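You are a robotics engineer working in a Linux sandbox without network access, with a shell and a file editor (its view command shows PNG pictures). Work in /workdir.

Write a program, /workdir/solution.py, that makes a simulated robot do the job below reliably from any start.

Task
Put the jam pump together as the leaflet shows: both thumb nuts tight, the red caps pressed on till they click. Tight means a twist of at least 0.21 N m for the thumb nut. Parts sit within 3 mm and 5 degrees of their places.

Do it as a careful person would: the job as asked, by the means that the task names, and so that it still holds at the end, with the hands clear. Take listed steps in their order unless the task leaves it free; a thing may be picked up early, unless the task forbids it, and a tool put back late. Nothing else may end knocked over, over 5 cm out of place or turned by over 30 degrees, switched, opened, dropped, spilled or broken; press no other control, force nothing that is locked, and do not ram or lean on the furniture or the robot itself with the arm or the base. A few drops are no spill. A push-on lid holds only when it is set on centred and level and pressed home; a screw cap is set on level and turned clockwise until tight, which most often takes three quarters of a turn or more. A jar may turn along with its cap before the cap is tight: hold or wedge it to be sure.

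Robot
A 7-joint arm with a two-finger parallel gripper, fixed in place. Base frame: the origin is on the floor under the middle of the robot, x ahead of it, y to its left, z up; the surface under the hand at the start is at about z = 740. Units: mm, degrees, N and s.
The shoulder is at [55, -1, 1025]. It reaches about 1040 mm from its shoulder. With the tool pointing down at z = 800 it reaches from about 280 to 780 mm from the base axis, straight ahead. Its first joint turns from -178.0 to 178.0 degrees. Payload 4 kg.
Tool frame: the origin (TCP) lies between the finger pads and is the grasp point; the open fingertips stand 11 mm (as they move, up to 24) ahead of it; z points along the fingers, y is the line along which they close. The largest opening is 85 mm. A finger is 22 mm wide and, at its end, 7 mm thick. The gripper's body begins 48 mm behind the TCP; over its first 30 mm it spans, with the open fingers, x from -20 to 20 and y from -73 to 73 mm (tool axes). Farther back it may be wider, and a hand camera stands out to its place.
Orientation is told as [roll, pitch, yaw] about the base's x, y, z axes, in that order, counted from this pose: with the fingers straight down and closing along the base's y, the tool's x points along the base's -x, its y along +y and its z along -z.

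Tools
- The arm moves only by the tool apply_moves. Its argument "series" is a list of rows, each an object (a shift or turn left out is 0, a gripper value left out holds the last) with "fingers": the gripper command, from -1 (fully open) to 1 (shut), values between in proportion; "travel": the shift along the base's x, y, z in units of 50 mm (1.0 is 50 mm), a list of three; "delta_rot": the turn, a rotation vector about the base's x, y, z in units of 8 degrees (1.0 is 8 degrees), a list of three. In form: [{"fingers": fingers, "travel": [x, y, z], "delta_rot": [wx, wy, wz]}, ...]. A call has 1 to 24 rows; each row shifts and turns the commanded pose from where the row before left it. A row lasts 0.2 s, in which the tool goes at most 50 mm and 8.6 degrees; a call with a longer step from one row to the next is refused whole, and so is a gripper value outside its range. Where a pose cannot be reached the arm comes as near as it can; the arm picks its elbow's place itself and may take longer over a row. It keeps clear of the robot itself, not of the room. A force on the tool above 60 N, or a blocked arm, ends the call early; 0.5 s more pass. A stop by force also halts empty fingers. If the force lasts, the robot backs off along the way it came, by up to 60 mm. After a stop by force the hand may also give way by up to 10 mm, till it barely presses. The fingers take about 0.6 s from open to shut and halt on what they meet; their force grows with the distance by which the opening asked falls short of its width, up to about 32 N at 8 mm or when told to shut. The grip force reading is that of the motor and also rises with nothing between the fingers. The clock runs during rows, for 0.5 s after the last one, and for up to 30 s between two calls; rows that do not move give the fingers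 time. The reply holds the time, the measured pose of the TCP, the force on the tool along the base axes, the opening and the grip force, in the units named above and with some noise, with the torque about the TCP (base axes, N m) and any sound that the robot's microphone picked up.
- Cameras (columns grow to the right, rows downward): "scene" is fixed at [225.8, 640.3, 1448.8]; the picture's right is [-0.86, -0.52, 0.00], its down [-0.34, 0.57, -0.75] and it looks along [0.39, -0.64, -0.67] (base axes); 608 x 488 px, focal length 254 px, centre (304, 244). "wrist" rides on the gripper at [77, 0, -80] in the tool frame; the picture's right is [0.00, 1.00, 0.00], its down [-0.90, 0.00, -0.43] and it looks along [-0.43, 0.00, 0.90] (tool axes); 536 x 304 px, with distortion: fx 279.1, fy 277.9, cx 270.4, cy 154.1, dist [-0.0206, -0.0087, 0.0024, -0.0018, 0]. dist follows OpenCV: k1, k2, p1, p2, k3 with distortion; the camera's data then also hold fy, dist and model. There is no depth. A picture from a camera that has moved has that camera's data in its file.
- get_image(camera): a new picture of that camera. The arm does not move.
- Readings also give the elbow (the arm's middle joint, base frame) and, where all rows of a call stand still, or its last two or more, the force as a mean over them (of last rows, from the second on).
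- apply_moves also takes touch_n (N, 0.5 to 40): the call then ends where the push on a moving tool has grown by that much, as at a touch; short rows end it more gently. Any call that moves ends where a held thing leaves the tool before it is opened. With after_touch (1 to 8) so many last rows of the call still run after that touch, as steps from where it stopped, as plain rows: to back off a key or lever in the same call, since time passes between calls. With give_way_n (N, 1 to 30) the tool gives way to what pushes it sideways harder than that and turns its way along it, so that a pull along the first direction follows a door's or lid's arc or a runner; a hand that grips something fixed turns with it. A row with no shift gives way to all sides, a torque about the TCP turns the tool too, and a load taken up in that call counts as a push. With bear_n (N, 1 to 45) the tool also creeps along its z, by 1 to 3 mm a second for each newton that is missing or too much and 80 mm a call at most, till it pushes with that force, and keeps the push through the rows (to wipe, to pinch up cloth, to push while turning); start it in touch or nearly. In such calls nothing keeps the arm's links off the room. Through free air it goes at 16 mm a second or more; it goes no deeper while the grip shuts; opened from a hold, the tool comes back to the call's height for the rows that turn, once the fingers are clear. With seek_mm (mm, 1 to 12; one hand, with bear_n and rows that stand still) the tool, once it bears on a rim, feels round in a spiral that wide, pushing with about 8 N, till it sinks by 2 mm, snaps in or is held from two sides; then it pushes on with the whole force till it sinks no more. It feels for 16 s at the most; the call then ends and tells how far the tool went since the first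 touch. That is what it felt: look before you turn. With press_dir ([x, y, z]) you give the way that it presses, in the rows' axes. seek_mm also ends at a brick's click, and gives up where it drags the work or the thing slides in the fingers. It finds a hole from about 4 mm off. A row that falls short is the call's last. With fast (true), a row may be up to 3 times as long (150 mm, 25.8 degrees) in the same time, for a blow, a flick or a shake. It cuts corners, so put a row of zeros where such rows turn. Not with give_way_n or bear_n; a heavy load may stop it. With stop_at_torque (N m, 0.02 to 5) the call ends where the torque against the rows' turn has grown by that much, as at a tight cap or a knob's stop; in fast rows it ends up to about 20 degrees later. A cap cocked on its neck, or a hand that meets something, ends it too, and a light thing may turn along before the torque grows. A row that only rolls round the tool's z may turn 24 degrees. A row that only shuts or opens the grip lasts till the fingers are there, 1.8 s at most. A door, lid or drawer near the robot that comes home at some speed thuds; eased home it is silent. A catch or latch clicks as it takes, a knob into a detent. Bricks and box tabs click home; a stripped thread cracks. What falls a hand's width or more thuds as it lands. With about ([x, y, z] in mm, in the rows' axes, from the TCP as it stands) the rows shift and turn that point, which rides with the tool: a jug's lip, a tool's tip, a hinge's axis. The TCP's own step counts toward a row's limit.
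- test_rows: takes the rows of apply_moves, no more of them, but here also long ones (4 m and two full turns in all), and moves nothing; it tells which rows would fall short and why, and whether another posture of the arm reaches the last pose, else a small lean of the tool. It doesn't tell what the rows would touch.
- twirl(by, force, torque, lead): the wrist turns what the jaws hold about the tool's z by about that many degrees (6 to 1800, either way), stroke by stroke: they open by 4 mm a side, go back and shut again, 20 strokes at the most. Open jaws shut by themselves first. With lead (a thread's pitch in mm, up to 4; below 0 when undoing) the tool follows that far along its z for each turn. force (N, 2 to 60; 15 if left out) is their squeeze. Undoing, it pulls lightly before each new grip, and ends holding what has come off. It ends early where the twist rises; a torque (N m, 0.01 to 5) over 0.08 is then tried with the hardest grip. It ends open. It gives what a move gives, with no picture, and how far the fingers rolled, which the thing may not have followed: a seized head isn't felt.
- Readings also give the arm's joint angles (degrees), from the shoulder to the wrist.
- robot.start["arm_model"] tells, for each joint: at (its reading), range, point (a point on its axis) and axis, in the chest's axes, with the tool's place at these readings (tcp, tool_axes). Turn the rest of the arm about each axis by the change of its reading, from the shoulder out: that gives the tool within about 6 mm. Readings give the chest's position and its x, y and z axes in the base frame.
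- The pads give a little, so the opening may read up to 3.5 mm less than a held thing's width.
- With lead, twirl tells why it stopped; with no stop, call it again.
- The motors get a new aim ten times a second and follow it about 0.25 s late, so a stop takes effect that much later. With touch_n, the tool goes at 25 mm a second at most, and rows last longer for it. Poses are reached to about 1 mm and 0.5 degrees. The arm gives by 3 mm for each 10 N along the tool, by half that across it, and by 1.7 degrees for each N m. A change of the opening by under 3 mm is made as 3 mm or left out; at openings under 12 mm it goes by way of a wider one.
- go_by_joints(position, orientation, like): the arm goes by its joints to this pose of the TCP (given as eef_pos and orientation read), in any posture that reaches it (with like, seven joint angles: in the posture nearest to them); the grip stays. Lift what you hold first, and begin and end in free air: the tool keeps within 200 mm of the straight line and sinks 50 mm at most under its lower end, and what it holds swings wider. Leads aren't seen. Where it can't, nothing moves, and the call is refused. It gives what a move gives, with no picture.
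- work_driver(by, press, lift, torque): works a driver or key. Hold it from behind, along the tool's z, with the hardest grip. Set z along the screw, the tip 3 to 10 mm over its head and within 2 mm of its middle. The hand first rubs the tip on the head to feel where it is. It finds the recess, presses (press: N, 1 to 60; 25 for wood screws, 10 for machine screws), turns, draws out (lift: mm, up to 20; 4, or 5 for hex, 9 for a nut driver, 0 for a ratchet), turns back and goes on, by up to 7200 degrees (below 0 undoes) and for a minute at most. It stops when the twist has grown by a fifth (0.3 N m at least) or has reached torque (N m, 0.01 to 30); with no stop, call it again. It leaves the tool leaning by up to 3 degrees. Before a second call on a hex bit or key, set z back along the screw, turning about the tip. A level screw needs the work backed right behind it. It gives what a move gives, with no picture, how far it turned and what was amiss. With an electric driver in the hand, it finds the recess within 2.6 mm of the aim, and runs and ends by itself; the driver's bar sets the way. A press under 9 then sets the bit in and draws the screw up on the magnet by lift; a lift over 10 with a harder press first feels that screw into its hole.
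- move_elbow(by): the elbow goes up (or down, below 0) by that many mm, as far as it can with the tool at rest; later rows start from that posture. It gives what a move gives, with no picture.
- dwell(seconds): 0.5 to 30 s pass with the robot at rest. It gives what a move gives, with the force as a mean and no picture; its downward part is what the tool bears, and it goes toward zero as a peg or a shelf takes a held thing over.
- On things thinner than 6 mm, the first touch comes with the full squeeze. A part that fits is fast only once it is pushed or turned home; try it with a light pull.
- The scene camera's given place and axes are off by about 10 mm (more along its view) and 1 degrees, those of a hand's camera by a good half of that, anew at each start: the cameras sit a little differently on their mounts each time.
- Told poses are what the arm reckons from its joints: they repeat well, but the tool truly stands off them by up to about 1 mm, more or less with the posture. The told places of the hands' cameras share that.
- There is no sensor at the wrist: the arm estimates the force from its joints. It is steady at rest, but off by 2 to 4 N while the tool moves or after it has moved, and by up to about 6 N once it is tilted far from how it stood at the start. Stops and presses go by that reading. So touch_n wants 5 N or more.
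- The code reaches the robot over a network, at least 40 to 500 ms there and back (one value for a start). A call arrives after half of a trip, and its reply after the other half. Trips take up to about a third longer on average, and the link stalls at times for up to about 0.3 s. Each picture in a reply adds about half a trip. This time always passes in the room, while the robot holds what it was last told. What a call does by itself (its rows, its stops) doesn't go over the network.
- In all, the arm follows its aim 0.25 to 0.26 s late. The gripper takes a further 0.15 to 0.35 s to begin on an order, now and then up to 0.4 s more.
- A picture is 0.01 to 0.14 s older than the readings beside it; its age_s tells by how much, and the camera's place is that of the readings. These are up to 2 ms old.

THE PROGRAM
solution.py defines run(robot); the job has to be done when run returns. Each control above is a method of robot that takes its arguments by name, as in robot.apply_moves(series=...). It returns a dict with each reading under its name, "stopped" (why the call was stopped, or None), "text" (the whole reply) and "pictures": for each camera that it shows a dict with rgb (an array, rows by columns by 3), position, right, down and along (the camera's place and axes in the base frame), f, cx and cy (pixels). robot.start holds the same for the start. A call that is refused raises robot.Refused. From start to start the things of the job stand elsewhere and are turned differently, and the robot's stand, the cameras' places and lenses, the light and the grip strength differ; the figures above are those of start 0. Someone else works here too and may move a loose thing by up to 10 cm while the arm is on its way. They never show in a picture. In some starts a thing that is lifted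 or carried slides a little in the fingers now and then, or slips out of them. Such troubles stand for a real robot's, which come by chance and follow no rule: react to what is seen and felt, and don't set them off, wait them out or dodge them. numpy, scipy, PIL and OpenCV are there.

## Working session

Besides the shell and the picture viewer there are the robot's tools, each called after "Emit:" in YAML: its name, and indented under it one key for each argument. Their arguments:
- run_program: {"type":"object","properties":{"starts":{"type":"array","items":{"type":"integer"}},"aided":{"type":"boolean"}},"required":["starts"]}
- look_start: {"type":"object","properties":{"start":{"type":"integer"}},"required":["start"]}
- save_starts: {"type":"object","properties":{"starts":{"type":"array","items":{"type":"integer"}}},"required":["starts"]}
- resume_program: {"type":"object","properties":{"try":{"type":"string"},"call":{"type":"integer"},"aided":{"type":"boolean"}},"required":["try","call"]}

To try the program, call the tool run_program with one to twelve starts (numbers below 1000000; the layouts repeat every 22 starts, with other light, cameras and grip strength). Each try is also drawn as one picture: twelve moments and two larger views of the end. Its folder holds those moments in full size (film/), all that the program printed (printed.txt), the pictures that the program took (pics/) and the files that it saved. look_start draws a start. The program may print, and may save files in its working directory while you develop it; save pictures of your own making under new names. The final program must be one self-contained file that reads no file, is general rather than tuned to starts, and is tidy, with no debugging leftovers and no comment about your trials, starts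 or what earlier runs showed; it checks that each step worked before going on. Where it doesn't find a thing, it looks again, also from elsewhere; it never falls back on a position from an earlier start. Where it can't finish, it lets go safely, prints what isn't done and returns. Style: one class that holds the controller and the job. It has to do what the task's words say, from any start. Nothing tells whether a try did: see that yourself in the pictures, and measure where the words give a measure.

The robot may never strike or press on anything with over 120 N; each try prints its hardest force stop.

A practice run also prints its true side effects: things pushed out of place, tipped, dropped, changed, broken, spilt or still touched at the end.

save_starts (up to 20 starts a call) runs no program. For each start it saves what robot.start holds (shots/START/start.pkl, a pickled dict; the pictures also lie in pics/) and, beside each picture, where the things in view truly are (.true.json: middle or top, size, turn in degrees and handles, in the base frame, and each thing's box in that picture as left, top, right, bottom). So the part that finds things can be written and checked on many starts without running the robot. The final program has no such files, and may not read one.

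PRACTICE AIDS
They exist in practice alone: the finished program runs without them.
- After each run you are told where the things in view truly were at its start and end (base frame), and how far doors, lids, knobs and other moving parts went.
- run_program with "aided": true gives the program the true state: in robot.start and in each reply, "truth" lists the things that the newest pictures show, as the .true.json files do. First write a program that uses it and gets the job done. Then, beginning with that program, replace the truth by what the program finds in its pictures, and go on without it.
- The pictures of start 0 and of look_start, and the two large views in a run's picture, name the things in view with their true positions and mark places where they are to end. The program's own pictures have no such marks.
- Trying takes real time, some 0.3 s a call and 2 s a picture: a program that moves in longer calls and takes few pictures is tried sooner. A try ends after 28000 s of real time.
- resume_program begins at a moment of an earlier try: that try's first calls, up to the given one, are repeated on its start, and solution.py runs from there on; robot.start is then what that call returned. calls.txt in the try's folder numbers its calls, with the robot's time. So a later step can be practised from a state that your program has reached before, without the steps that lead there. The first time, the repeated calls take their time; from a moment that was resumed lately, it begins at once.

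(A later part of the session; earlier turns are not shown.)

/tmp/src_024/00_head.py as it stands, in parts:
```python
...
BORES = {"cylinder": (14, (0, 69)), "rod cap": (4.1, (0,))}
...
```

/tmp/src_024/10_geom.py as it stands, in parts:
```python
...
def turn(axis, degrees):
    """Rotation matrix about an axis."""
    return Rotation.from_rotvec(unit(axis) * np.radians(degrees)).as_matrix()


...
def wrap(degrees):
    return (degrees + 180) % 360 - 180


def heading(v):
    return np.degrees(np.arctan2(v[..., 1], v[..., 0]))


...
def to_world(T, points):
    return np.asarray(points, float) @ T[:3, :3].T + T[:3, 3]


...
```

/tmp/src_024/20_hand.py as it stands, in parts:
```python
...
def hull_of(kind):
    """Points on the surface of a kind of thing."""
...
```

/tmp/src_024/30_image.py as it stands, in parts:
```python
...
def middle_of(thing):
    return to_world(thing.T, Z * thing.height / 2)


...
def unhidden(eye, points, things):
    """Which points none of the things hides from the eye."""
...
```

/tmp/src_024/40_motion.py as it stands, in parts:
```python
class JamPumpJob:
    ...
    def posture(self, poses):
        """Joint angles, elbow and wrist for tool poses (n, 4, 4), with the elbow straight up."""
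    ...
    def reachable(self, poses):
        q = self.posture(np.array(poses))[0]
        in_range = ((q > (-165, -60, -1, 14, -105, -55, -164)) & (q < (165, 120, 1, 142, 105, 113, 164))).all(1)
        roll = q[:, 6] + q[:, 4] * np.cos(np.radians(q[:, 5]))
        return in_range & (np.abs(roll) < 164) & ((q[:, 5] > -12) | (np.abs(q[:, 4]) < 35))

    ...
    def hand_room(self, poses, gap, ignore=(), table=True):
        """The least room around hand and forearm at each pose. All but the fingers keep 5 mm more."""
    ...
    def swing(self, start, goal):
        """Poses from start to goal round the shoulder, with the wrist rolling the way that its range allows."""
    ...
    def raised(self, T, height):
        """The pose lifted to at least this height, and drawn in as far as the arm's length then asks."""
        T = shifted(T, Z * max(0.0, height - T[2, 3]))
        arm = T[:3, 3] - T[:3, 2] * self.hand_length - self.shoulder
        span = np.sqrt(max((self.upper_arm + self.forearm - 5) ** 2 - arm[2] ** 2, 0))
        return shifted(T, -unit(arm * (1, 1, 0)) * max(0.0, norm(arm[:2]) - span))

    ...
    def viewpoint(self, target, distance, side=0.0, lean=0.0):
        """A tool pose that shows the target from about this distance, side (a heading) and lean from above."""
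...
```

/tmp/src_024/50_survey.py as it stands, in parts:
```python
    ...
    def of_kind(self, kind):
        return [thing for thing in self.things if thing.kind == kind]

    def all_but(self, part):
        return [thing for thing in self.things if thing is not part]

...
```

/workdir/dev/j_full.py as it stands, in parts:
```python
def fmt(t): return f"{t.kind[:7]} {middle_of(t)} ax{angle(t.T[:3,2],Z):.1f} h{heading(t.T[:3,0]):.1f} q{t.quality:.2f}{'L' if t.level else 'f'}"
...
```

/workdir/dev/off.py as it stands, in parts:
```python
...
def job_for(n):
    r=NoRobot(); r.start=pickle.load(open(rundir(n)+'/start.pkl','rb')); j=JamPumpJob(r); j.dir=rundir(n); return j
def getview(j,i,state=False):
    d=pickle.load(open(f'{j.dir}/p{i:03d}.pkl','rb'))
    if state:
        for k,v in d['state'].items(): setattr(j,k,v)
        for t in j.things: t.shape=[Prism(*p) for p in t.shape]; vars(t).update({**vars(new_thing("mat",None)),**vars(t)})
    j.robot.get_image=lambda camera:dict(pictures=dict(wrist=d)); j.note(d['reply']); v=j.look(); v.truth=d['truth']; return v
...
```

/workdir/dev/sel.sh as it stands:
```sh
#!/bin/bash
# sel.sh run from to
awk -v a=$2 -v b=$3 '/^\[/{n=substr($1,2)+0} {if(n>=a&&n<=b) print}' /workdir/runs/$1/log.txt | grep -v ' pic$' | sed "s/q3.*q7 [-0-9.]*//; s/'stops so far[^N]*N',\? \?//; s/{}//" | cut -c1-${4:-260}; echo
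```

```bash
cd /workdir && cat src/50_survey.py; cat dev/off.py dev/j_full.py dev/build.sh dev/ed.py dev/ev.sh dev/s.sh dev/brief.sh
```

```text
    # ------------------------------------------------------------ looking

    def look(self):
        """Takes a picture with the hand camera."""
        picture = self.command("get_image", camera="wrist")["pictures"]["wrist"]
        self.tool = pose(self.tool[:3, 3], camera_pose(picture)[:3, :3] @ self.told_mount[:3, :3].T)
        view = new_view(picture, self.tool @ self.mount)
        self.balance = table_balance(view.rgb) if self.balance is None else self.balance
        view.rgb *= self.balance
        view.tool, view.fingers = self.tool, [new_thing("fingers", self.tool, finger_shape(self.gap))]
        return view

    def look_at(self, target, distance, side=0.0, lean=0.0):
        self.travel(self.viewpoint(np.asarray(target, float), distance, side, lean))
        return self.look()

    def find_station(self):
        """Finds the blue seat plate; its frame, with y away from the robot, tells where the kit is."""
        picture = self.robot.start["pictures"]["scene"]
        scene = new_view(picture, camera_pose(picture))
        scene.rgb *= table_balance(scene.rgb)
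        blue = sorted(patches(scene, colour_mask(scene, "blue"), self.table + 24, 5), key=lambda p: -p.area)
        arms = [p.middle - self.shoulder for p in blue if 30 < p.width < 110 and p.length < 300]
        hints = [heading(arm) for arm in arms if 350 < norm(arm[:2]) < 850][:1]
        for bearing in hints + [heading(self.tool[:3, 3] - self.shoulder), 0, -45, -90, 45, 90]:
            R = turn(Z, bearing) @ turn(Y, -30) @ turn(Z, 180) @ FINGERS_DOWN
            self.go_by_joints(pose(np.r_[self.shoulder[:2], self.table + 360] + turn(Z, bearing) @ X * 480, R))
            self.set_opening(0)
            self.balance = None
            view = self.look()
            for patch in patches(view, colour_mask(view, "blue"), self.table + 24):
                if 200 < patch.length < 260 and 42 < patch.width < 75:
                    R = turn(Z, patch.heading)
                    R = R if R[:, 1] @ (patch.middle - self.shoulder) > 0 else turn(Z, 180) @ R
                    self.station = pose(np.r_[patch.middle[:2], self.table], R)
                    return view
        raise RuntimeError("the pump kit was not found")

    def calibrate(self, things, views, reaches=(5, 5, 4, 3, 3, 2, 1.5), height_spread=2.0, pads=True):
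        """Fits the camera's mount, the table's height and the places of things on it to the pictures.
        Once the mount is roughly known, the shut pads in the pictures pin it down near the TCP.
        """
        spread = np.r_[6, 6, 6, np.radians((0.7, 0.7, 0.7)), height_spread, np.tile((20, 20, 0.2), len(things))]
        for reach in reaches:
            stiffness, pull = np.diag(spread ** -2.0), np.zeros(len(spread))
            for view in views:
                for i, thing in enumerate(things + [new_thing("shut pads", view.tool)] * pads):
                    points, offsets, weights, gains = match_edges(view, thing, self.things, reach)
                    J, own = np.zeros((len(points), len(spread))), gains @ view.T[:3, :3]
                    J[:, :6] = np.c_[-own, -np.cross(to_local(view.T, points), own)]
                    if i < len(things):
                        spins = np.cross(points - thing.T[:3, 3], gains)[:, 2]
                        J[:, 6], J[:, 7 + 3 * i:10 + 3 * i] = gains[:, 2], np.c_[gains[:, :2], spins]
                    stiffness, pull = stiffness + J.T @ (J * weights[:, None]), pull + J.T @ (weights * offsets)
            step = np.linalg.solve(stiffness, pull)
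            self.mount, self.table = self.mount @ nudged(np.eye(4), step[:6]), self.table + step[6]
            for thing, (x, y, spin) in zip(things, step[7:].reshape(-1, 3)):
                thing.T = nudged(thing.T, np.array([x, y, step[6], 0, 0, spin]))
            for view in views:
                view.T = view.tool @ self.mount

    def find_fixture(self, kind, views, near, reach, R=np.eye(3)):
        """Finds a thing that stands on the table about in line with the kit, within reach of a place in it."""
        evidences = [evidence(view, kind, self.things, self.table) for view in views]
        shifts, found = grid(reach, 5), []
        for spin in np.arange(-21, 22, 3):
            thing = new_thing(kind, self.station @ pose((*near, 0), turn(Z, spin) @ R))
            quality = support(thing, evidences, shifts, sharp=False)
            thing.T, thing.quality = shifted(thing.T, shifts[quality.argmax()]), quality.max()
            found.append(thing)
        thing = max(found, key=lambda t: t.quality)
        fit(thing, views, self.things, ON_LEVEL)
        self.things.append(thing)
        return thing

    def read_kit(self, views):
        seat = new_thing("seat plate", self.station @ pose(Z * 14))
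        self.things = [seat]
        self.calibrate([seat], views, (26, 18, 12, 8, 6, 4, 3, 2), pads=False)
        self.station = pose(np.r_[seat.T[:2, 3], self.table], seat.T[:3, :3])
        self.body = self.find_fixture("body", views[::2], (0, -100), 90)
        self.station = self.body.T @ pose(Y * 100)
        self.rack = self.find_fixture("rack", views[::2], (-250, -60), 130)
        self.calibrate([seat, self.rack, self.body], views)
        self.station = self.body.T @ pose(Y * 100)
        self.find_fixture("mat", views[:4], (250, -60), 130)
        self.find_fixture("rest", views[::2], (0, 45), 90)
        leaflet = self.find_fixture("leaflet", views, (0, 155), 110, turn(X, 64))
        self.things[-1] = new_thing("leaflet stand", leaflet.T)
        self.things += [new_thing("next station", self.station), new_thing("wall", self.station)]

    def overview(self):
        """Pictures of the whole station from above."""
        self.opening, views = 0, []
        for across, away, tilt in OVERVIEWS:
            R = self.station[:3, :3] @ turn(Z, 90) @ turn(Y, -tilt) @ turn(Z, 180) @ FINGERS_DOWN
            self.travel(self.raised(pose(to_world(self.station, (across, away, 400)) - R @ self.mount[:3, 3], R), 0))
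            views.append(self.look())
        return views

    def feel(self, point, leeway=7.0):
        """Touches a surface with the shut fingers. Gives how far it lies above a point."""
        self.opening = 0
        self.travel(self.pointing_down_at(point + Z * leeway, 0))
        left = self.advance(-Z * (leeway + 7), push=5, mm=2)
        height = self.tool[2, 3] - fingertip(0) - point[2]
        self.back_off(20)
        if left < 1.5:
            raise RuntimeError("nothing is felt where it should be")
        return height

    def feel_height(self, views):
        """Touches the top of the pump body and calibrates the camera again with the height that was felt."""
        error = self.feel(to_world(self.body.T, (25, 0, 46)))
        if abs(error) < 4:
            self.table += error
            for thing in self.things:
                thing.T = shifted(thing.T, Z * error)
            self.calibrate([*self.of_kind("seat plate"), self.rack, self.body], views, (2, 1.5, 1.5), 1e-3)
            self.station = self.body.T @ pose(Y * 100)

    def survey(self):
        """Finds the kit, calibrates the camera on it and finds the loose parts."""
        views = [self.find_station()]
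        self.things = [new_thing("leaflet", self.station @ pose(Y * 150, turn(X, 50))),
                       new_thing("kit", self.station, [box(1000, 600, 0, 140)]), new_thing("wall", self.station)]
        views += self.overview()
        for across, side, lean in ((-80, 180, 25), (0, 90, 15), (30, 0, 25)):
            target = to_world(self.station, (across, -30, 30))
            views.append(self.look_at(target, 295, heading(self.station[:3, 0]) + side, lean))
        self.read_kit(views)
        self.feel_height(views)
        self.find_parts(views)

    def relief(self, known):
        """A function that gives the height of the known things, or of the table, under shifted points."""
        top = SimpleNamespace(T=self.station @ pose(Z * 1e5, FINGERS_DOWN), f=np.full(2, 5e4),
                              c=np.array([320, 260]), size=np.array([640, 520]))
        rays, depth, _ = render(top, known, self.table)
        heights = top.T[2, 3] + rays[..., 2] * depth

        def under(points, shifts):
            cells = [np.round(project(top, at)).astype(int) @ (1, top.size[0]) for at in (points, points[0] + shifts)]
            return heights.take(cells[0] - cells[0][0] + cells[1][:, None], mode="clip")
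        return under

    def search(self, kind, views, wanted, known, near=None, reach=None, area=KIT_AREA):
        """Looks in the pictures for parts of a kind, all over an area or near a place. Gives the best ones first."""
        evidences = [evidence(view, kind, known, self.table) for view in views]
        under, span = self.relief(known), new_thing(kind, None).span
        if near is None:
            cues = np.vstack([e.cues for e in evidences])
            local = to_local(self.station, cues)
            cues = cues[((local > (*area[0], -200)) & (local < (*area[1], 200))).all(1)]
            places = crowds(cues, 0.45 * span + 6, 6 + 2 * wanted if kind in COLOURS else int(4000 / span))
        else:
            places = [near]
        reach, found = reach or 0.35 * span + 14, []
        for stage, turns in enumerate(attitudes(kind)):
            pool = [g for place in places for g in guesses(kind, turns, place, reach, evidences, under)]
            floors = (self.table, self.table + BOARD) if stage < 2 else ()
            for _ in range(wanted + 2 if near is None else 1):
                if pool:
                    first = max(pool, key=lambda g: g.quality)
                    group = sorted((g for g in pool if overlap(g, first)), key=lambda g: -g.quality)
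                    pool = [g for g in pool if not overlap(g, first)]
                    fits = [f for g in group[:4 if near is None else 8] for f in refined(g, evidences, known, floors)]
                    for guess in rocked(max(fits, key=lambda f: f.quality)) if stage and span > 60 else ():
                        fits += refined(guess, evidences, known, ())
                    found += fits
            found.sort(key=lambda part: -part.quality)
            found = [part for i, part in enumerate(found) if not any(overlap(part, other) for other in found[:i])]
            clear = [part for part in found if part.quality > CLEARLY[kind] + 0.1]
            if near is None and len(clear) >= wanted:
                break
            if near is None and stage == 1:
                places = [p for p in places if all(norm((p - middle_of(part))[:2]) > 0.7 * span for part in clear)][:6]
        return found

    def of_kind(self, kind):
        return [thing for thing in self.things if thing.kind == kind]

    def all_but(self, part):
        return [thing for thing in self.things if thing is not part]

    def find_parts(self, views):
        self.things += [new_thing("piston", self.rack.T @ pose((x, CUP_ROW, BOARD))) for x in CUPS]
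        on_rest = to_world(self.of_kind("rest")[0].T, (0, 44, 19))
        self.things += self.search("clamp plate", views, 1, self.things, on_rest, 20)[:1]
        for kind, count in (("yoke bar", 1), ("check valve", 3), ("rod cap", 3), ("thumb nut", 2), ("cylinder", 3)):
            for part in self.search(kind, views, count, self.things)[:count + 3]:
                if len(self.of_kind(kind)) < count and part.quality > 0:
                    self.things.append(part)
                    if part.quality < CLEARLY[kind] + 0.12 and not self.inspect(part):
                        self.things.pop()

    def look_closely(self, part, count=2):
        """Pictures of a part from sides that are far apart and from which little hides it.
        A part with a bore that lies on its side is looked at from its ends.
        """
        place = middle_of(part)
        points = to_world(part.T, hull_of(part.kind))
        sides = heading(self.shoulder - place) + np.arange(0, 360, 30)
        lying = part.kind in BORES and abs(part.T[2, 2]) < 0.6
        lean = 42 if lying else 28
        ways = np.array([turn(Z, side) @ turn(Y, lean) @ Z for side in sides])
        merit = np.array([unhidden(place + 200 * way, points, self.all_but(part)).mean() for way in ways])
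        merit += 1.5 * lying * np.abs(ways @ part.T[:3, 2]) - np.abs(np.abs(wrap(sides - sides[0])) - 60) / 600
        views = []
        for _ in range(count):
            apart = np.abs(wrap(sides - heading((self.tool @ self.mount)[:3, 3] - place)))
            best = np.argmax(merit + np.minimum(apart, 110) / 150 if len(views) == count - 1 else merit - apart / 1500)
            views.append(self.look_at(place, 150 + 0.55 * part.span, sides[best], lean))
        return views

    def on_pump(self, part):
        return (np.abs(to_local(self.body.T, middle_of(part))[:2]) < (114, 20)).all() and abs(part.T[2, 2]) > 0.9

    def refits(self, part, views):
        """Fits of a part from where it is thought to be; one that is on the pump may hang there otherwise."""
        others = self.all_but(part)
        evidences = [evidence(view, part.kind, others, self.table) for view in views]
        found = list(refined(part, evidences, others, (bottom_of(part),) if part.level else ()))
        for guess in sorted(hanging(part, evidences), key=lambda g: -g.quality)[:3] if self.on_pump(part) else ():
            found += refined(guess, evidences, others, ())
        return found

    def inspect(self, part):
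        """Looks at a part from close by and fits it anew. Tells whether it is there."""
        views = self.look_closely(part)
        found = self.search(part.kind, views, 1, self.all_but(part), middle_of(part), 22) + self.refits(part, views)
        clear = [candidate for candidate in found if candidate.quality > CLEARLY[part.kind]]
        if clear:
            best = max(clear, key=lambda seen: seen.quality - 0.007 * norm(middle_of(seen) - middle_of(part)))
            part.T, part.level, part.quality = best.T, best.level, best.quality
        return bool(clear)

    def follow_rack(self):
        """Finds the rack anew and takes the pistons in it along. Tells whether it was found."""
        place, things = middle_of(self.rack), self.things
        views = [self.look_at(place, 340, heading(self.shoulder - place) + side, 20) for side in (-70, 70)]
        riders = [self.rack] + [piston for piston in self.of_kind("piston") if not piston.fitted]
        self.things = [thing for thing in things if all(thing is not rider for rider in riders)]
        seen = self.find_fixture("rack", views, to_local(self.station, place)[:2], 110)
        self.things, change = things, seen.T @ inv(self.rack.T)
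        for rider in riders if seen.quality > 0.7 else ():
            rider.T = change @ rider.T
        return seen.quality > 0.7

    def wider_looks(self, place):
        """Sets of pictures that show ever more: round a place, the whole station, and all of it from lower down."""
        self.opening = 0
        inward = heading(self.shoulder - place)
        yield [self.look_at(np.r_[place[:2], self.table + 20], 330, inward + side, 20) for side in (-90, 0, 90)]
        yield self.overview()
        spots = [(u * way, v, 20) for v, way in ((-270, 1), (-90, -1), (90, 1)) for u in range(-400, 401, 160)]
        yield [self.look_at(to_world(self.station, spot), 270, inward + 120 * i, 12) for i, spot in enumerate(spots)]

    def locate(self, kind):
        """A loose part of this kind, just seen from close by. Where one has gone, it is searched for."""
        loose = [part for part in self.of_kind(kind) if not part.fitted]
        place = middle_of(self.body)
        if loose:
            setbacks = np.array([0 if part.lost else max(part.tries - 1, 0) for part in loose])
            part = loose[np.argmin([norm(middle_of(part) - self.tool[:3, 3]) for part in loose] + 300 * setbacks)]
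            if not part.lost and (self.inspect(part) or kind == "piston" and self.follow_rack() and self.inspect(part)):
                return part
            self.things, place = self.all_but(part), middle_of(part)
        for views in self.wider_looks(place):
            for part in self.search(kind, views, 1, self.things, area=TABLE_AREA)[:3]:
                self.things.append(part)
                if part.quality > 0 and self.inspect(part):
                    return part
                self.things.pop()
        raise LookupError(f"no {kind} can be found")
# offline helpers: load saved pictures into a job without robot
import glob,pickle,sys,time,re
exec(''.join(open(f).read() for f in sorted(glob.glob('/workdir/src/*.py'))))
np.set_printoptions(suppress=True,precision=2,linewidth=200)
class NoRobot:
    class Refused(Exception): pass
def rundir(n): return glob.glob(f'/workdir/runs/00[89]_start{n}')[0] if isinstance(n,int) else '/workdir/runs/'+n
def job_for(n):
    r=NoRobot(); r.start=pickle.load(open(rundir(n)+'/start.pkl','rb')); j=JamPumpJob(r); j.dir=rundir(n); return j
def getview(j,i,state=False):
    d=pickle.load(open(f'{j.dir}/p{i:03d}.pkl','rb'))
    if state:
        for k,v in d['state'].items(): setattr(j,k,v)
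        for t in j.things: t.shape=[Prism(*p) for p in t.shape]; vars(t).update({**vars(new_thing("mat",None)),**vars(t)})
    j.robot.get_image=lambda camera:dict(pictures=dict(wrist=d)); j.note(d['reply']); v=j.look(); v.truth=d['truth']; return v
def overlay(v,things,sc=2,step=3,col=(255,0,255),crop=None):
    im=cv2.resize(np.clip(v.rgb,0,255).astype(np.uint8)[:,:,::-1],None,fx=sc,fy=sc,interpolation=cv2.INTER_CUBIC).copy()
    for th in things:
        P,px,*_=own_edges(v,th,step*norm(v.T[:3,3]-middle_of(th))/280)
        for p in px[in_sight(v,P,v.fingers+[o for o in things if o is not th])]: cv2.circle(im,tuple(int(round(x)) for x in (p+.5)*sc-.5),1 if sc>1.9 else 0,col,-1)
    if crop is not None:
        c=(project(v,crop[0])*sc).astype(int); im=cv2.getRectSubPix(im,(crop[1],crop[1]),(float(c[0]),float(c[1])))
    return im
def mont(ims,cols,out='/tmp/a.png'):
    ims=list(ims)
    while len(ims)%cols: ims.append(ims[0]*0)
    cv2.imwrite(out,np.vstack([np.hstack(ims[i:i+cols]) for i in range(0,len(ims),cols)]))
def label(im,t): cv2.putText(im,str(t),(3,14),0,0.5,(0,255,255),1); return im
TRUE={}
for l in open('/workdir/dev/list.txt'):
    if l.startswith('=='): cur=TRUE.setdefault(int(l.split()[1]),[])
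    else:
        m=re.match(r'\s+([a-z ]+) (\[.*?\]) (\[.*?\]) (\S+) (\S+)',l)
        if m: cur.append((m[1],np.array(eval(m[2])),float(m[4]),float(m[5])))
def kit(n):
    j=job_for(n)
    for k,v in pickle.load(open('/tmp/kit.pkl','rb'))[n].items(): setattr(j,k,v)
    for t in j.things: t.shape=[Prism(*p) for p in t.shape]; vars(t).update({**vars(new_thing("mat",None)),**vars(t)})
    return j,[getview(j,i) for i in range(9)]
TRUE=pickle.load(open('/workdir/dev/true.pkl','rb'))
def others(j,V):
    j.things+=j.search('clamp plate',V,1,list(j.things),to_world([t for t in j.things if t.kind=='rest'][0].T,(0,44,19)),20)[:1]
    j.things+=[new_thing('piston',j.rack.T@pose((x,66,6))) for x in CUPS]
    for kind,cnt in (('yoke bar',1),('check valve',3),('rod cap',3),('thumb nut',2)): j.things+=j.search(kind,V,cnt,list(j.things))[:cnt]
def full(n):
    j,V=kit(n); j.things=pickle.load(open(f'/tmp/things{n}.pkl','rb'))
    for t in j.things: t.shape=[Prism(*p) for p in t.shape]; vars(t).update({**vars(new_thing("mat",None)),**vars(t)})
    j.body=j.of_kind('body')[0]; return j,V
def fences(j):
    L=j.of_kind('leaflet')
    if L: j.things=[t for t in j.things if t.kind not in('leaflet','next station')]+[new_thing("leaflet stand", L[0].T), new_thing("next station", j.station)]
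def events(run,pat):
    for l in open(rundir(run)+'/log.txt'):
        m=re.match(r'\[\d+ \d+s p(\d+)\] '+pat+r'.*?\[(.*?)\]',l)
        if m: yield int(m[1]),np.array(m[2].split(),float),l
def fmt(t): return f"{t.kind[:7]} {middle_of(t)} ax{angle(t.T[:3,2],Z):.1f} h{heading(t.T[:3,0]):.1f} q{t.quality:.2f}{'L' if t.level else 'f'}"
class Job(Dev):
    MAXCALLS=1500; MAXSIM=2600; MAXREAL=3000
    truth=None
    def look(s):
        v=super().look(); return v
    def command(s,c,**k):
        r=super().command(c,**k)
        if c=='get_image': s.truth=r.get('truth')
        return r
    def tr(s,p):
        L=[t for t in s.truth or [] if t['name']==p.kind]
        if not L: return ''
        t=min(L,key=lambda t:norm(t['centre']-middle_of(p))); return f" ERR {middle_of(p)-t['centre']} tilt {t['tilt']} yaw {t['yaw']}"
    def survey(s):
        super().survey(); s.log('SURVEY table',s.table,'mount',(inv(s.told_mount)@s.mount)[:3,3])
        for t in s.things: s.log('  T',fmt(t))
    def inspect(s,p):
        r=super().inspect(p); s.log('INSPECT',r,fmt(p),s.tr(p)); return r
    def search(s,kind,*a,**k):
        r=super().search(kind,*a,**k); s.log('  search',' | '.join(fmt(p) for p in r[:4])); return r
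    def plan(s,p,*a):
        t=time.time(); r=super().plan(p,*a)
        s.log('PLAN',p.kind,f'{time.time()-t:.0f}s',r and f'cost {r.cost:.1f} grip {r.grip[:3,3]} pitch {rotvec(FINGERS_DOWN@r.grip[:3,:3].T)[1]:.0f} drop {r.drop} span {r.span:.0f} q {s.posture(r.grasp[None])[0][0].round()}'); return r
    def sighted(s,p):
        try: r=super().sighted(p)
        except RuntimeError: s.log('SEEN no',s.tr(p)); raise
        s.log('SEEN',r,s.tr(p)); return r
    def feel(s,*a):
        r=super().feel(*a); s.log('FEEL',round(r,2)); return r
    def measure_grip(s,p,v,**k):
        g=p.grip.copy(); super().measure_grip(p,v,**k)
        s.log('GRIP',3*(k['down']>0),'d',p.grip[:3,3]-g[:3,3],'rot',rotvec(p.grip[:3,:3]@g[:3,:3].T),'q',support(p,[evidence(v,p.kind,[],s.table)]),s.tr(p))
    def advance(s,sh,**k):
        r=super().advance(sh,**k)
        if r>1.5: s.log('LEFT',round(r,1),'of',round(norm(sh),1))
        return r
    def check(s,p,slot):
        try: super().check(p,slot)
        finally: s.log('CHECK',fmt(p),to_local(slot,p.T[:3,3]),s.tr(p))
    def review(s,c):
        n=s.npic; super().review(c); s.log('REVIEW' if c.fitted else 'TROUBLE REVIEW',s.npic-n)
    def attempt(s):
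        s.log('ATTEMPT',s.undone()[0][0].kind)
        try: return super().attempt()
        except RuntimeError as e: s.log('TROUBLE',e); raise
    def screw(s,nut,deg):
        r=super().screw(nut,deg)
        if s.truth is not None:
            T=s.command('get_image',camera='wrist').get('truth') or []
        else: T=[]
        s.log('SCREW',round(deg),r,[(t['name'][:5],t['centre'][2],t['yaw'],t['tilt']) for t in T if t['name'] in('thumb nut','clamp plate') and t['centre'][2]>800]); return r
    def press(s,cap):
        try: super().press(cap)
        finally: s.log('PRESS',s.clicked)
    def ease(s,g,**k):
        r=super().ease(g,**k)
        if r>1.5: s.log('LEFT ease',round(r,1))
        return r
    def wiggle(s,w,mm):
        z=s.tool[2,3]; super().wiggle(w,mm); s.log('WIGGLE' if mm!=2.2 else 'ledge',round(mm,1),'at',round(bottom_of(new_thing(s.held.kind,s.tool@s.held.grip))-s.table,1),'sank',round(z-s.tool[2,3],1))
    def drag_out(s,p):
        s.log('DRAG',fmt(p)); super().drag_out(p)
    def lower(s,*a):
        r=super().lower(*a)
        if not r: s.log('TROUBLE not lowered')
        return r
#!/bin/bash
cd /workdir
if [ -z "$1" ]; then cat src/*.py > solution.py; else cat src/*.py dev/harness.py dev/$1.py > solution.py; fi
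python3 -m py_compile solution.py && wc -l solution.py
def sub(f,a,b,n=1):
    f='/workdir/src/'+f if '/' not in f else f
    s=open(f).read(); assert s.count(a)>=1,(f,a); assert n==0 or s.count(a)==n,(f,a,s.count(a)); open(f,'w').write(s.replace(a,b))
def redef(f,name,new):
    import re
    f='/workdir/src/'+f; s=open(f).read(); m=re.search(r'^( *)def '+name+r'\(',s,re.M); ind=m[1]
    e=re.search(r'\n\n+(?= {0,%d}\S)'%len(ind),s[m.start():]); end=m.start()+e.start() if e else len(s.rstrip('\n'))
    if new.strip(): s=s[:m.start()]+new.strip('\n')+s[end:]
    else: s=s[:m.start()]+s[end:].lstrip('\n')
    open(f,'w').write(s)
#!/bin/bash
# ev.sh run [pattern]
grep -v '\]   \. \|\]   T \|  search' /workdir/runs/$1/log.txt | grep -E "${2:-.}" | sed 's/  */ /g; s/\[ /[/g' | cut -c1-${3:-150}
#!/bin/bash
/workdir/dev/sel.sh $1 $2 $3 400 | sed "s/  */ /g; s/ T \[[^]]*\]//; s/apply//; s/^\[\([0-9]*\) [0-9]*s \(p[0-9]*\)\]/\1 \2/; s/[{}']//g; s/, / /g; s/stopped in //; s/touch_n/t/" | grep -v search | cut -c1-${4:-165}
#!/bin/bash
# brief.sh run [pattern]
/workdir/dev/ev.sh $1 "${2:-ATTEMPT|SEEK|AGAIN|WIGGLE|LEFT ease|TROUBLE|DRAG|INSPECT False|DROPPED}" 100 | sed 's/^\[\([0-9]*\) [0-9]*s p[0-9]*\]/\1/; s/ATTEMPT/@/; s/AGAIN/@/; s/DROPPED/@DROP/; s/LEFT ease/L/; s/WIGGLE \(...\)[0-9]* at/W\1/; s/sank /s/; s/INSPECT False \([a-z]*\).*/NOT \1/' | tr '\n' ' ' | sed 's/ \([0-9]*\) @/\n\1/g' | grep -E ' L |W[0-9]|TROUBLE|DRAG|SEEK|NOT|DROP' | cut -c1-700; echo
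```

```bash
cd /workdir && cat dev/harness.py; cat /tmp/v.py; dev/ev.sh 026_start154 | tail -60
```

```text
# ======== dev harness
import pickle, time, signal, os, traceback
np.set_printoptions(suppress=True, precision=2, linewidth=200)
import copyreg; [copyreg.pickle(c, lambda p:(tuple,(tuple(p),))) for c in (Prism,Step)]
class Watchdog(BaseException): pass
class Dev(JamPumpJob):
    MAXCALLS=1500; MAXSIM=2200; MAXREAL=2400; VERB=False
    def __init__(s,robot):
        s.ncall=0; s.npic=0; s.t0=time.time(); s.sim0=robot.start['t']; s.treal={}
        s.logf=open('log.txt','w')
        super().__init__(robot)
        pickle.dump(robot.start,open('start.pkl','wb'))
    def log(s,*a):
        print(f'[{s.ncall} {s.reply["t"]:.0f}s p{s.npic}]',*a,file=s.logf,flush=True)
    def command(s,control,**k):
        s.ncall+=1
        if s.ncall>s.MAXCALLS or s.reply['t']-s.sim0>s.MAXSIM or time.time()-s.t0>s.MAXREAL: raise Watchdog()
        t=time.time(); r=super().command(control,**k); s.treal[control]=s.treal.get(control,0)+time.time()-t
        if control=='get_image':
            P=r['pictures'][k['camera']]
            pickle.dump(dict(P,p=s.tool[:3,3].copy(),R=s.tool[:3,:3].copy(),gap=s.gap,truth=r.get('truth'),call=s.ncall,reply={a:b for a,b in s.reply.items() if a not in('pictures','truth')},
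               state={a:b for a,b in vars(s).items() if a in('things','held','station','body','rack','mount','told_mount','table','balance','aim','opening')}),open(f'p{s.npic:03d}.pkl','wb')); s.npic+=1
            s.log('  . pic')
        else:
            ex={a:b for a,b in r.items() if a not in('t','eef_pos','orientation','force','ft_torque','finger_gap','gripper_force','stopped','text','pictures','truth','elbow','chest position','chest axes','arm_model','joint angles','mean force',"joints allow a turn about the tool's z of")}
            s.log('  .',control[:5],len(k.get('series',[])),{a:b for a,b in k.items() if a not in('series','position','orientation','like')} or '',r['eef_pos'],r['orientation'],'F',s.force,'T',r['ft_torque'],'gap',r['finger_gap'],r['gripper_force'],'q3',r['joint angles'][2],'q7',r['joint angles'][6],str(ex).replace("the force on the tool changed by as much as was asked; the commanded pose now lies on the row's line, as far along as the tool got",'TOUCH') if ex else '')
        return r
def alarm(*a): raise Watchdog()
def run(robot):
    job=Job(robot)
    try:
        signal.signal(signal.SIGALRM,alarm); signal.alarm(job.MAXREAL+30)
    except Exception as e: print('no alarm',e)
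    try: job.run()
    except Watchdog: print('WATCHDOG')
    except Exception: job.log(traceback.format_exc()); print(traceback.format_exc()[-150:])
    print('real',round(time.time()-job.t0),'cpu',round(time.process_time()),'pics',job.npic,{a:round(b) for a,b in job.treal.items()},time.strftime('%H:%M:%S',time.gmtime(job.t0)))
exec(open('/workdir/dev/off.py').read())
j=job_for(sys.argv[1]); ims=[]
for i in eval(sys.argv[2]):
    v=getview(j,i,True); ims.append(label(overlay(v,j.things if len(sys.argv)>4 else [],float(sys.argv[3]) if len(sys.argv)>3 else 1.5),i))
mont(ims,2 if len(ims)>1 else 1)
[401 821s p115] CHECK thumb n [336.5 -475.29 884.01] ax3.0 h-135.1 q0.29L [0.19 0.64 8.06] 
[404 827s p115] LEFT 14.1 of 18.5
[405 828s p115] FEEL 7.4
[436 919s p115] SCREW 1901 False []
[439 924s p115] LEFT 8.5 of 18.5
[440 925s p115] FEEL 1.2
[451 947s p115] SCREW 150 False []
[462 968s p115] SCREW 270 False []
[480 1001s p115] SCREW 270 True []
[508 1041s p115] SCREW 270 True []
[523 1064s p115] SCREW 270 True []
[526 1072s p115] ATTEMPT yoke bar
[530 1078s p117] INSPECT True yoke ba [402.59 -711.99 745.96] ax0.0 h34.9 q0.53L 
[530 1078s p117] PLAN yoke bar 0s cost 15.6 grip [-3. 0. 31.13] pitch 30 drop 1 span 34 q [-53. 80. -0. 21. 30. 72. -80.]
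[532 1086s p118] SEEN [0.5 -0.5 0. ] 
[536 1092s p119] GRIP 0 d [0.77 -0.61 0.44] rot [-0. -0. 0.] q [0.] 
[539 1098s p120] GRIP 3 d [-1.91 0.17 2.18] rot [-0. -2.31 -0. ] q [0.15] 
[549 1108s p122] CHECK yoke ba [405.39 -406.1 895.96] ax0.0 h-134.6 q0.49L [0.29 -0.18 0. ] 
[549 1108s p122] ATTEMPT rod cap
[553 1118s p124] INSPECT True rod cap [341.88 -358.62 749.87] ax1.5 h-0.0 q0.52f 
[553 1118s p124] PLAN rod cap 0s cost 2.4 grip [1.42 0. 27.27] pitch -10 drop 2 span 18 q [-57. 40. -0. 110. -16. 26. -109.]
[556 1128s p125] SEEN [0. -0.5 0. ] 
[560 1134s p126] GRIP 0 d [0.11 -0.01 -0.02] rot [0. 0. 0.] q [-0.09] 
[563 1139s p127] GRIP 3 d [-0.04 0.03 -0.07] rot [-0. 0. -0.] q [-0.14] 
[571 1150s p129] CHECK rod cap [441.32 -370.11 913.22] ax0.8 h-135.1 q0.28L [-0.59 -0.19 3.2 ] 
[574 1155s p129] LEFT 4.7 of 12.0
[581 1166s p129] PRESS True
[581 1166s p129] ATTEMPT rod cap
[585 1175s p131] INSPECT True rod cap [380.47 -264.12 749.46] ax1.4 h-0.0 q0.48f 
[585 1175s p131] PLAN rod cap 0s cost 1.1 grip [-0. 0. 27.4] pitch 0 drop 2 span 18 q [-41. 39. -0. 112. -3. 30. -62.]
[587 1182s p132] SEEN [0.5 0. 0. ] 
[592 1188s p133] GRIP 0 d [-0.16 -0.03 0. ] rot [0. -0. 0.] q [-0.13] 
[595 1193s p134] GRIP 3 d [0. 0.01 0.11] rot [0. 0. -0.] q [-0.08] 
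[605 1205s p136] CHECK rod cap [405.13 -405.9 912.14] ax0.9 h-135.1 q0.28L [0.24 -0.41 2.13] 
[609 1213s p136] LEFT 5.3 of 12.0
[618 1226s p136] PRESS True
[618 1226s p136] ATTEMPT rod cap
[622 1238s p137] TROUBLE the arm stopped on its way: out of reach
[622 1238s p137] ATTEMPT rod cap
[626 1251s p138] TROUBLE the arm stopped on its way: out of reach
[626 1251s p138] ATTEMPT rod cap
[631 1266s p139] TROUBLE the arm stopped on its way: out of reach
[631 1266s p139] ATTEMPT rod cap
[635 1279s p140] TROUBLE the arm stopped on its way: out of reach
[635 1279s p140] ATTEMPT rod cap
[640 1293s p141] TROUBLE the arm stopped on its way: out of reach
[640 1293s p141] ATTEMPT rod cap
[644 1306s p142] TROUBLE the arm stopped on its way: out of reach
[644 1306s p142] ATTEMPT rod cap
[648 1319s p143] TROUBLE the arm stopped on its way: out of reach
[648 1319s p143] ATTEMPT rod cap
[653 1333s p144] TROUBLE the arm stopped on its way: out of reach
[653 1333s p144] ATTEMPT rod cap
[657 1346s p145] TROUBLE the arm stopped on its way: out of reach
[657 1346s p145] ATTEMPT rod cap
[661 1359s p146] TROUBLE the arm stopped on its way: out of reach
[661 1359s p146] ATTEMPT rod cap
[666 1373s p147] TROUBLE the arm stopped on its way: out of reach
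[666 1373s p147] ATTEMPT rod cap
[671 1387s p148] TROUBLE the arm stopped on its way: out of reach
```

```bash
cd /workdir && dev/s.sh 026_start154 617 632 260; grep -n "^\[62[0-2] " runs/026_start154/log.txt | cut -c1-600
```

```text
617 p136 .  4 [405.6 -407.5 943.0] [-0.2 1.1 130.3] F [-1.46 3.64 28.08] gap 0.0 12.1 
618 p136 .  3 [404.6 -406.4 975.3] [-0.1 0.2 130.3] F [-0.4 1.4 -1.9] gap 0.0 17.3 
618 p136 PRESS True
618 p136 ATTEMPT rod cap
619 p136 .  19 [282.4 -445.6 831.1] [-25.0 7.1 54.0] F [ 0. -2.6 1.2] gap 0.0 17.6 
621 p137 .  24 [281.2 -478.0 1057.1] [-19.9 1.4 -171.1] F [-0.9 0.5 -1.6] gap 0.0 17.8 
622 p137 .  9 [281.3 -478.0 1057.7] [-19.8 1.8 -170.2] F [-2.1 1. -2.7] gap 0.0 18.3 out of reach approached as far as the arm can: row 1 (row 1: joint 6 at its end (1 is at the shoulder); short by 2.0 mm and 7.0 degrees)
622 p137 TROUBLE the arm stopped on its way: out of reach
622 p137 ATTEMPT rod cap
623 p137 .  24 [283.2 -445.8 831.5] [-25.2 7.3 53.8] F [-1.9 0.1 -0.1] gap 0.0 17.9 
625 p138 .  24 [280.9 -477.1 1055.7] [-20.4 1.3 -171.7] F [-0.9 0.8 0.3] gap 0.0 17.6 
626 p138 .  9 [280.3 -476.7 1055.4] [-20.5 2.6 -168.1] F [-1.1 1. 0.3] gap 0.0 18.1 out of reach approached as far as the arm can: row 1 (row 1: joint 6 at its end (1 is at the shoulder); short by 2.0 mm and 4.0 degrees)
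626 p138 TROUBLE the arm stopped on its way: out of reach
626 p138 ATTEMPT rod cap
627 p138 .  24 [282.6 -446.3 920.0] [-25.1 7.0 53.7] F [-0.8 -1.9 -0.5] gap 0.0 18.2 
628 p138 .  2 [283.5 -446.0 830.1] [-25.1 7.0 53.8] F [ 0.3 -1.5 -2.7] gap 0.0 18.0 
630 p139 .  24 [281.6 -478.1 1055.1] [-20.3 1.7 -170.8] F [-1.5 1.5 -0.1] gap 0.0 17.3 
631 p139 .  9 [281.3 -478.9 1057.4] [-19.8 2.9 -167.0] F [ 0.4 3.6 -1.8] gap 0.0 17.7 out of reach approached as far as the arm can: row 1 (row 1: joint 6 at its end (1 is at the shoulder); short by 2.0 mm and 4.0 degrees)
631 p139 TROUBLE the arm stopped on its way: out of reach
631 p139 ATTEMPT rod cap
632 p139 .  24 [283.3 -445.1 830.6] [-25.1 7.1 53.7] F [-1.1 -0.5 0.7] gap 0.0 17.8 

823:[620 1231s p137]   . pic
824:[621 1238s p137]   . apply 24  [281.2, -478.0, 1057.1] [-19.9, 1.4, -171.1] F [-0.9  0.5 -1.6] T [0.19, 0.06, -0.06] gap 0.0 17.8 q3 -4.4 q7 74.4 
825:[622 1238s p137]   . apply 9  [281.3, -478.0, 1057.7] [-19.8, 1.8, -170.2] F [-2.1  1.  -2.7] T [0.18, -0.11, -0.18] gap 0.0 18.3 q3 -4.6 q7 75.3 {'out of reach, approached as far as the arm can': 'row 1 (row 1: joint 6 at its end (1 is at the shoulder); short by 2.0 mm and 7.0 degrees)'}
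826:[622 1238s p137] TROUBLE the arm stopped on its way: out of reach
827:[622 1238s p137] ATTEMPT rod cap
```

```bash
cd /workdir && dev/ev.sh 026_start155 | tail -70 | head -50; diff -r src /tmp/src_024 && echo same
```

```text
[502 962s p110] PLAN yoke bar 0s cost 17.2 grip [-4.6 0. 29.79] pitch 50 drop 1 span 42 q [-45. 80. -0. 33. -53. 46. 84.]
[504 970s p111] SEEN no 
[504 970s p111] TROUBLE the part is no longer where it was
[504 970s p111] ATTEMPT yoke bar
[508 974s p113] INSPECT False yoke ba [799.17 -476.44 749.2 ] ax2.9 h37.2 q0.45f 
[518 995s p118] INSPECT True yoke ba [841.11 -518.46 746.06] ax0.0 h59.4 q0.43L 
[518 995s p118] PLAN yoke bar 0s None
[518 995s p118] PLAN yoke bar 0s None
[518 995s p118] DRAG yoke ba [841.11 -518.46 746.06] ax0.0 h59.4 q0.43L
[522 1011s p118] LEFT 3.9 of 17.0
[525 1016s p118] ATTEMPT yoke bar
[529 1021s p120] INSPECT True yoke ba [804.49 -497.59 746.06] ax0.0 h61.1 q0.44L 
[529 1021s p120] PLAN yoke bar 0s None
[529 1021s p120] PLAN yoke bar 0s None
[529 1021s p120] DRAG yoke ba [804.49 -497.59 746.06] ax0.0 h61.1 q0.44L
[532 1034s p120] LEFT 3.6 of 17.0
[535 1039s p120] ATTEMPT yoke bar
[539 1044s p122] INSPECT True yoke ba [781.71 -525.33 746.06] ax0.0 h60.4 q0.48L 
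[539 1044s p122] PLAN yoke bar 0s None
[539 1044s p122] PLAN yoke bar 0s None
[539 1044s p122] DRAG yoke ba [781.71 -525.33 746.06] ax0.0 h60.4 q0.48L
[543 1060s p122] LEFT 4.8 of 17.0
[546 1066s p122] ATTEMPT yoke bar
[550 1071s p124] INSPECT True yoke ba [808.17 -505.72 746.06] ax0.0 h60.6 q0.41L 
[550 1071s p124] PLAN yoke bar 0s None
[550 1071s p124] PLAN yoke bar 0s None
[550 1071s p124] DRAG yoke ba [808.17 -505.72 746.06] ax0.0 h60.6 q0.41L
[554 1088s p124] LEFT 3.8 of 17.0
[557 1092s p124] ATTEMPT yoke bar
[561 1097s p126] INSPECT True yoke ba [782.35 -531.88 746.06] ax0.0 h59.7 q0.48L 
[561 1097s p126] PLAN yoke bar 0s None
[561 1097s p126] PLAN yoke bar 0s None
[561 1097s p126] DRAG yoke ba [782.35 -531.88 746.06] ax0.0 h59.7 q0.48L
[565 1112s p126] LEFT 4.4 of 17.0
[568 1117s p126] ATTEMPT yoke bar
[572 1122s p128] INSPECT True yoke ba [804.74 -510.62 746.06] ax0.0 h60.1 q0.38L 
[572 1122s p128] PLAN yoke bar 0s None
[572 1122s p128] PLAN yoke bar 0s None
[572 1122s p128] DRAG yoke ba [804.74 -510.62 746.06] ax0.0 h60.1 q0.38L
[576 1138s p128] LEFT 6.4 of 17.0
[579 1142s p128] ATTEMPT yoke bar
[583 1147s p130] INSPECT True yoke ba [780.35 -536.21 746.06] ax0.0 h59.6 q0.48L 
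[583 1147s p130] PLAN yoke bar 0s None
[583 1147s p130] PLAN yoke bar 0s None
[583 1147s p130] DRAG yoke ba [780.35 -536.21 746.06] ax0.0 h59.6 q0.48L
[587 1163s p130] LEFT 5.2 of 17.0
[590 1168s p130] ATTEMPT yoke bar
[594 1175s p132] INSPECT True yoke ba [803.34 -514.41 746.06] ax0.0 h59.8 q0.43L 
[594 1175s p132] PLAN yoke bar 0s None
[594 1175s p132] PLAN yoke bar 0s None
same
```

```bash
cd /workdir && cat > /tmp/t1.py <<'EOF'
exec(open('/workdir/dev/off.py').read())
j=job_for('026_start154'); v=getview(j,136,True)
for t in j.things: print(fmt(t), t.fitted and t.fitted[1])
cap=[t for t in j.of_kind('rod cap') if not t.fitted][0]
print(j.aim, j.posture(j.aim[None])[0])
goals=[]
def tr(goal): goals.append(goal); raise RuntimeError
import types
orig=j.travel
j.travel=tr
# second view
place=middle_of(cap); part=cap
points = to_world(part.T, hull_of(part.kind))
sides = heading(j.shoulder - place) + np.arange(0, 360, 30)
lying = part.kind in BORES and abs(part.T[2, 2]) < 0.6
lean = 42 if lying else 28
ways = np.array([turn(Z, side) @ turn(Y, lean) @ Z for side in sides])
merit = np.array([unhidden(place + 200 * way, points, j.all_but(part)).mean() for way in ways])
merit += 1.5 * lying * np.abs(ways @ part.T[:3, 2]) - np.abs(np.abs(wrap(sides - sides[0])) - 60) / 600
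apart = np.abs(wrap(sides - heading((j.tool @ j.mount)[:3, 3] - place)))
best = np.argmax(merit + np.minimum(apart, 110) / 150)
goal=j.viewpoint(place,150+.55*part.span,sides[best],lean)
print(goal, j.posture(goal[None])[0])
for height in np.arange(830,1141,25):
    up, over = j.raised(j.aim, height), j.raised(goal, height)
    across=j.swing(up,over)
    print(height, j.hand_room(across,j.gap).min(), j.posture(np.array(across))[0][:,5].max().round(), j.reachable(across).mean())
EOF
python3 /tmp/t1.py; python3 /tmp/v.py 026_start155 "[117,121,123,115]" 1.5 o
```

```text
Traceback (most recent call last):
  File "/tmp/t1.py", line 3, in <module>
    for t in j.things: print(fmt(t), t.fitted and t.fitted[1])
                             ^^^
NameError: name 'fmt' is not defined. Did you mean: 'fit'?
```

View /tmp/a.png

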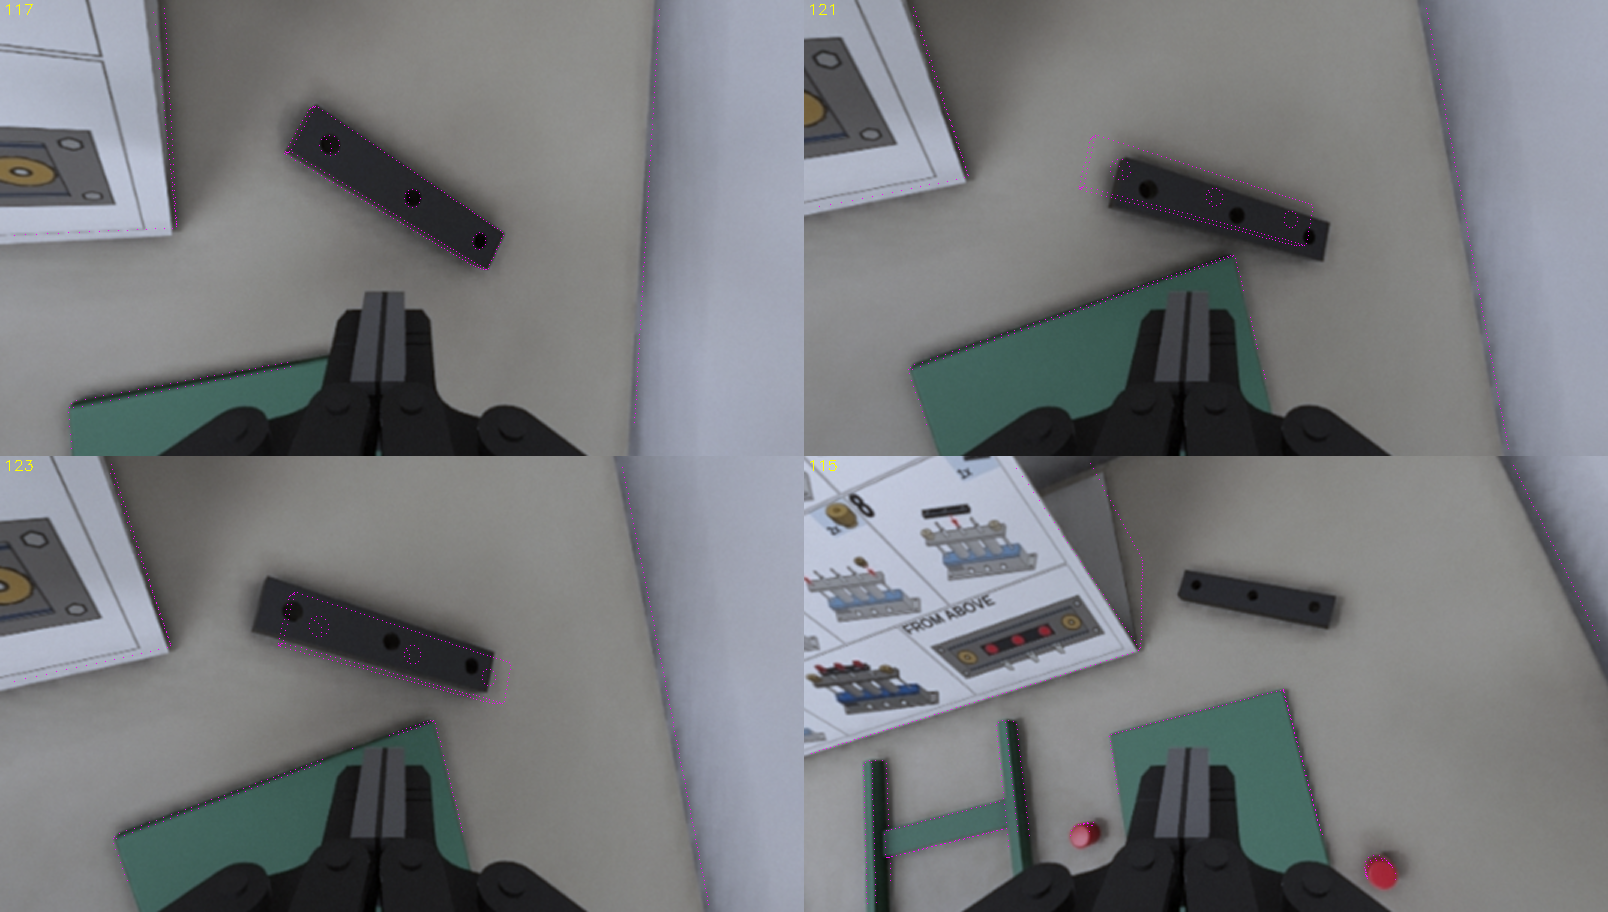

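```bash
cd /workdir && head -1 dev/j_full.py >> dev/off.py; python3 /tmp/t1.py
```

```text
seat pl [ 406.32 -406.36  790.96] ax0.0 h-134.8 q0.74L 0
body [ 405.72 -406.02  809.96] ax0.0 h-135.1 q0.54L None
rack [ 611.01 -258.01  751.96] ax0.0 h-135.3 q1.75L None
mat [ 256.68 -610.11  742.96] ax0.0 h-135.1 q0.94L None
rest [ 511.45 -503.69  746.96] ax0.0 h-138.1 q0.15L None
leaflet [ 584.87 -587.03  739.96] ax64.0 h-135.0 q0.00L None
next st [ 476.   -476.62  889.96] ax0.0 h-135.1 q0.00L None
wall [ 476.   -476.62 1189.96] ax0.0 h-135.1 q0.00L None
piston [ 371.   -442.94  855.56] ax0.6 h-135.1 q0.06L 50
piston [ 405.71 -405.77  854.21] ax0.0 h-135.1 q-0.02L 0
piston [ 441.95 -370.15  855.79] ax0.3 h-135.1 q0.05L -50
clamp p [ 405.59 -406.62  860.96] ax0.0 h-134.8 q0.37L 0
yoke ba [ 405.39 -406.1   895.96] ax0.0 h-134.6 q0.49L 0
check v [ 406.06 -406.55  785.43] ax0.6 h-135.1 q0.34L 0
check v [ 440.9  -370.1   784.95] ax1.1 h-135.1 q0.32L -50
check v [ 370.5  -441.45  785.25] ax0.7 h-135.1 q0.37L 50
rod cap [ 441.32 -370.11  913.22] ax0.8 h-135.1 q0.28L -50
rod cap [ 405.13 -405.9   912.14] ax0.9 h-135.1 q0.28L 0
rod cap [ 298.42 -478.75  754.01] ax0.0 h0.0 q0.55L None
thumb n [ 336.5  -475.29  875.83] ax3.0 h-135.1 q0.29L 98
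thumb n [ 474.88 -337.1   876.03] ax3.8 h-135.0 q0.30L -98
cylinde [ 441.92 -370.07  821.46] ax0.3 h-135.1 q0.49L -50
cylinde [ 405.79 -405.69  820.46] ax0.0 h-135.1 q0.42L 0
cylinde [ 371.4  -442.15  821.77] ax0.7 h-135.1 q0.39L 50
[[  -0.59   -0.76    0.28  283.05]
 [  -0.8     0.49   -0.34 -445.53]
 [   0.12   -0.42   -0.9   830.4 ]
 [   0.      0.      0.      1.  ]] [[-68.03  31.1   -0.   120.39 -64.34   8.31   5.84]]
[[   0.91    0.41   -0.07  295.12]
 [   0.4    -0.81    0.43 -515.2 ]
 [   0.12   -0.42   -0.9   830.4 ]
 [   0.      0.      0.      1.  ]] [[-68.38  68.46  -0.    34.49  -5.48 102.41  93.76]]
830 -8.602913351610873 102.0 1.0
855 3.337650959859225 105.0 1.0
880 4.682620009212599 109.0 1.0
905 18.544072630314027 113.0 1.0
930 29.89022748315884 117.0 0.95
955 50.778793598253685 123.0 0.9
980 60.0 126.0 0.9
1005 60.0 128.0 0.85
1030 60.0 130.0 0.85
1055 60.0 132.0 0.8
1080 60.0 135.0 0.8
1105 60.0 137.0 0.75
1130 60.0 139.0 0.7
```

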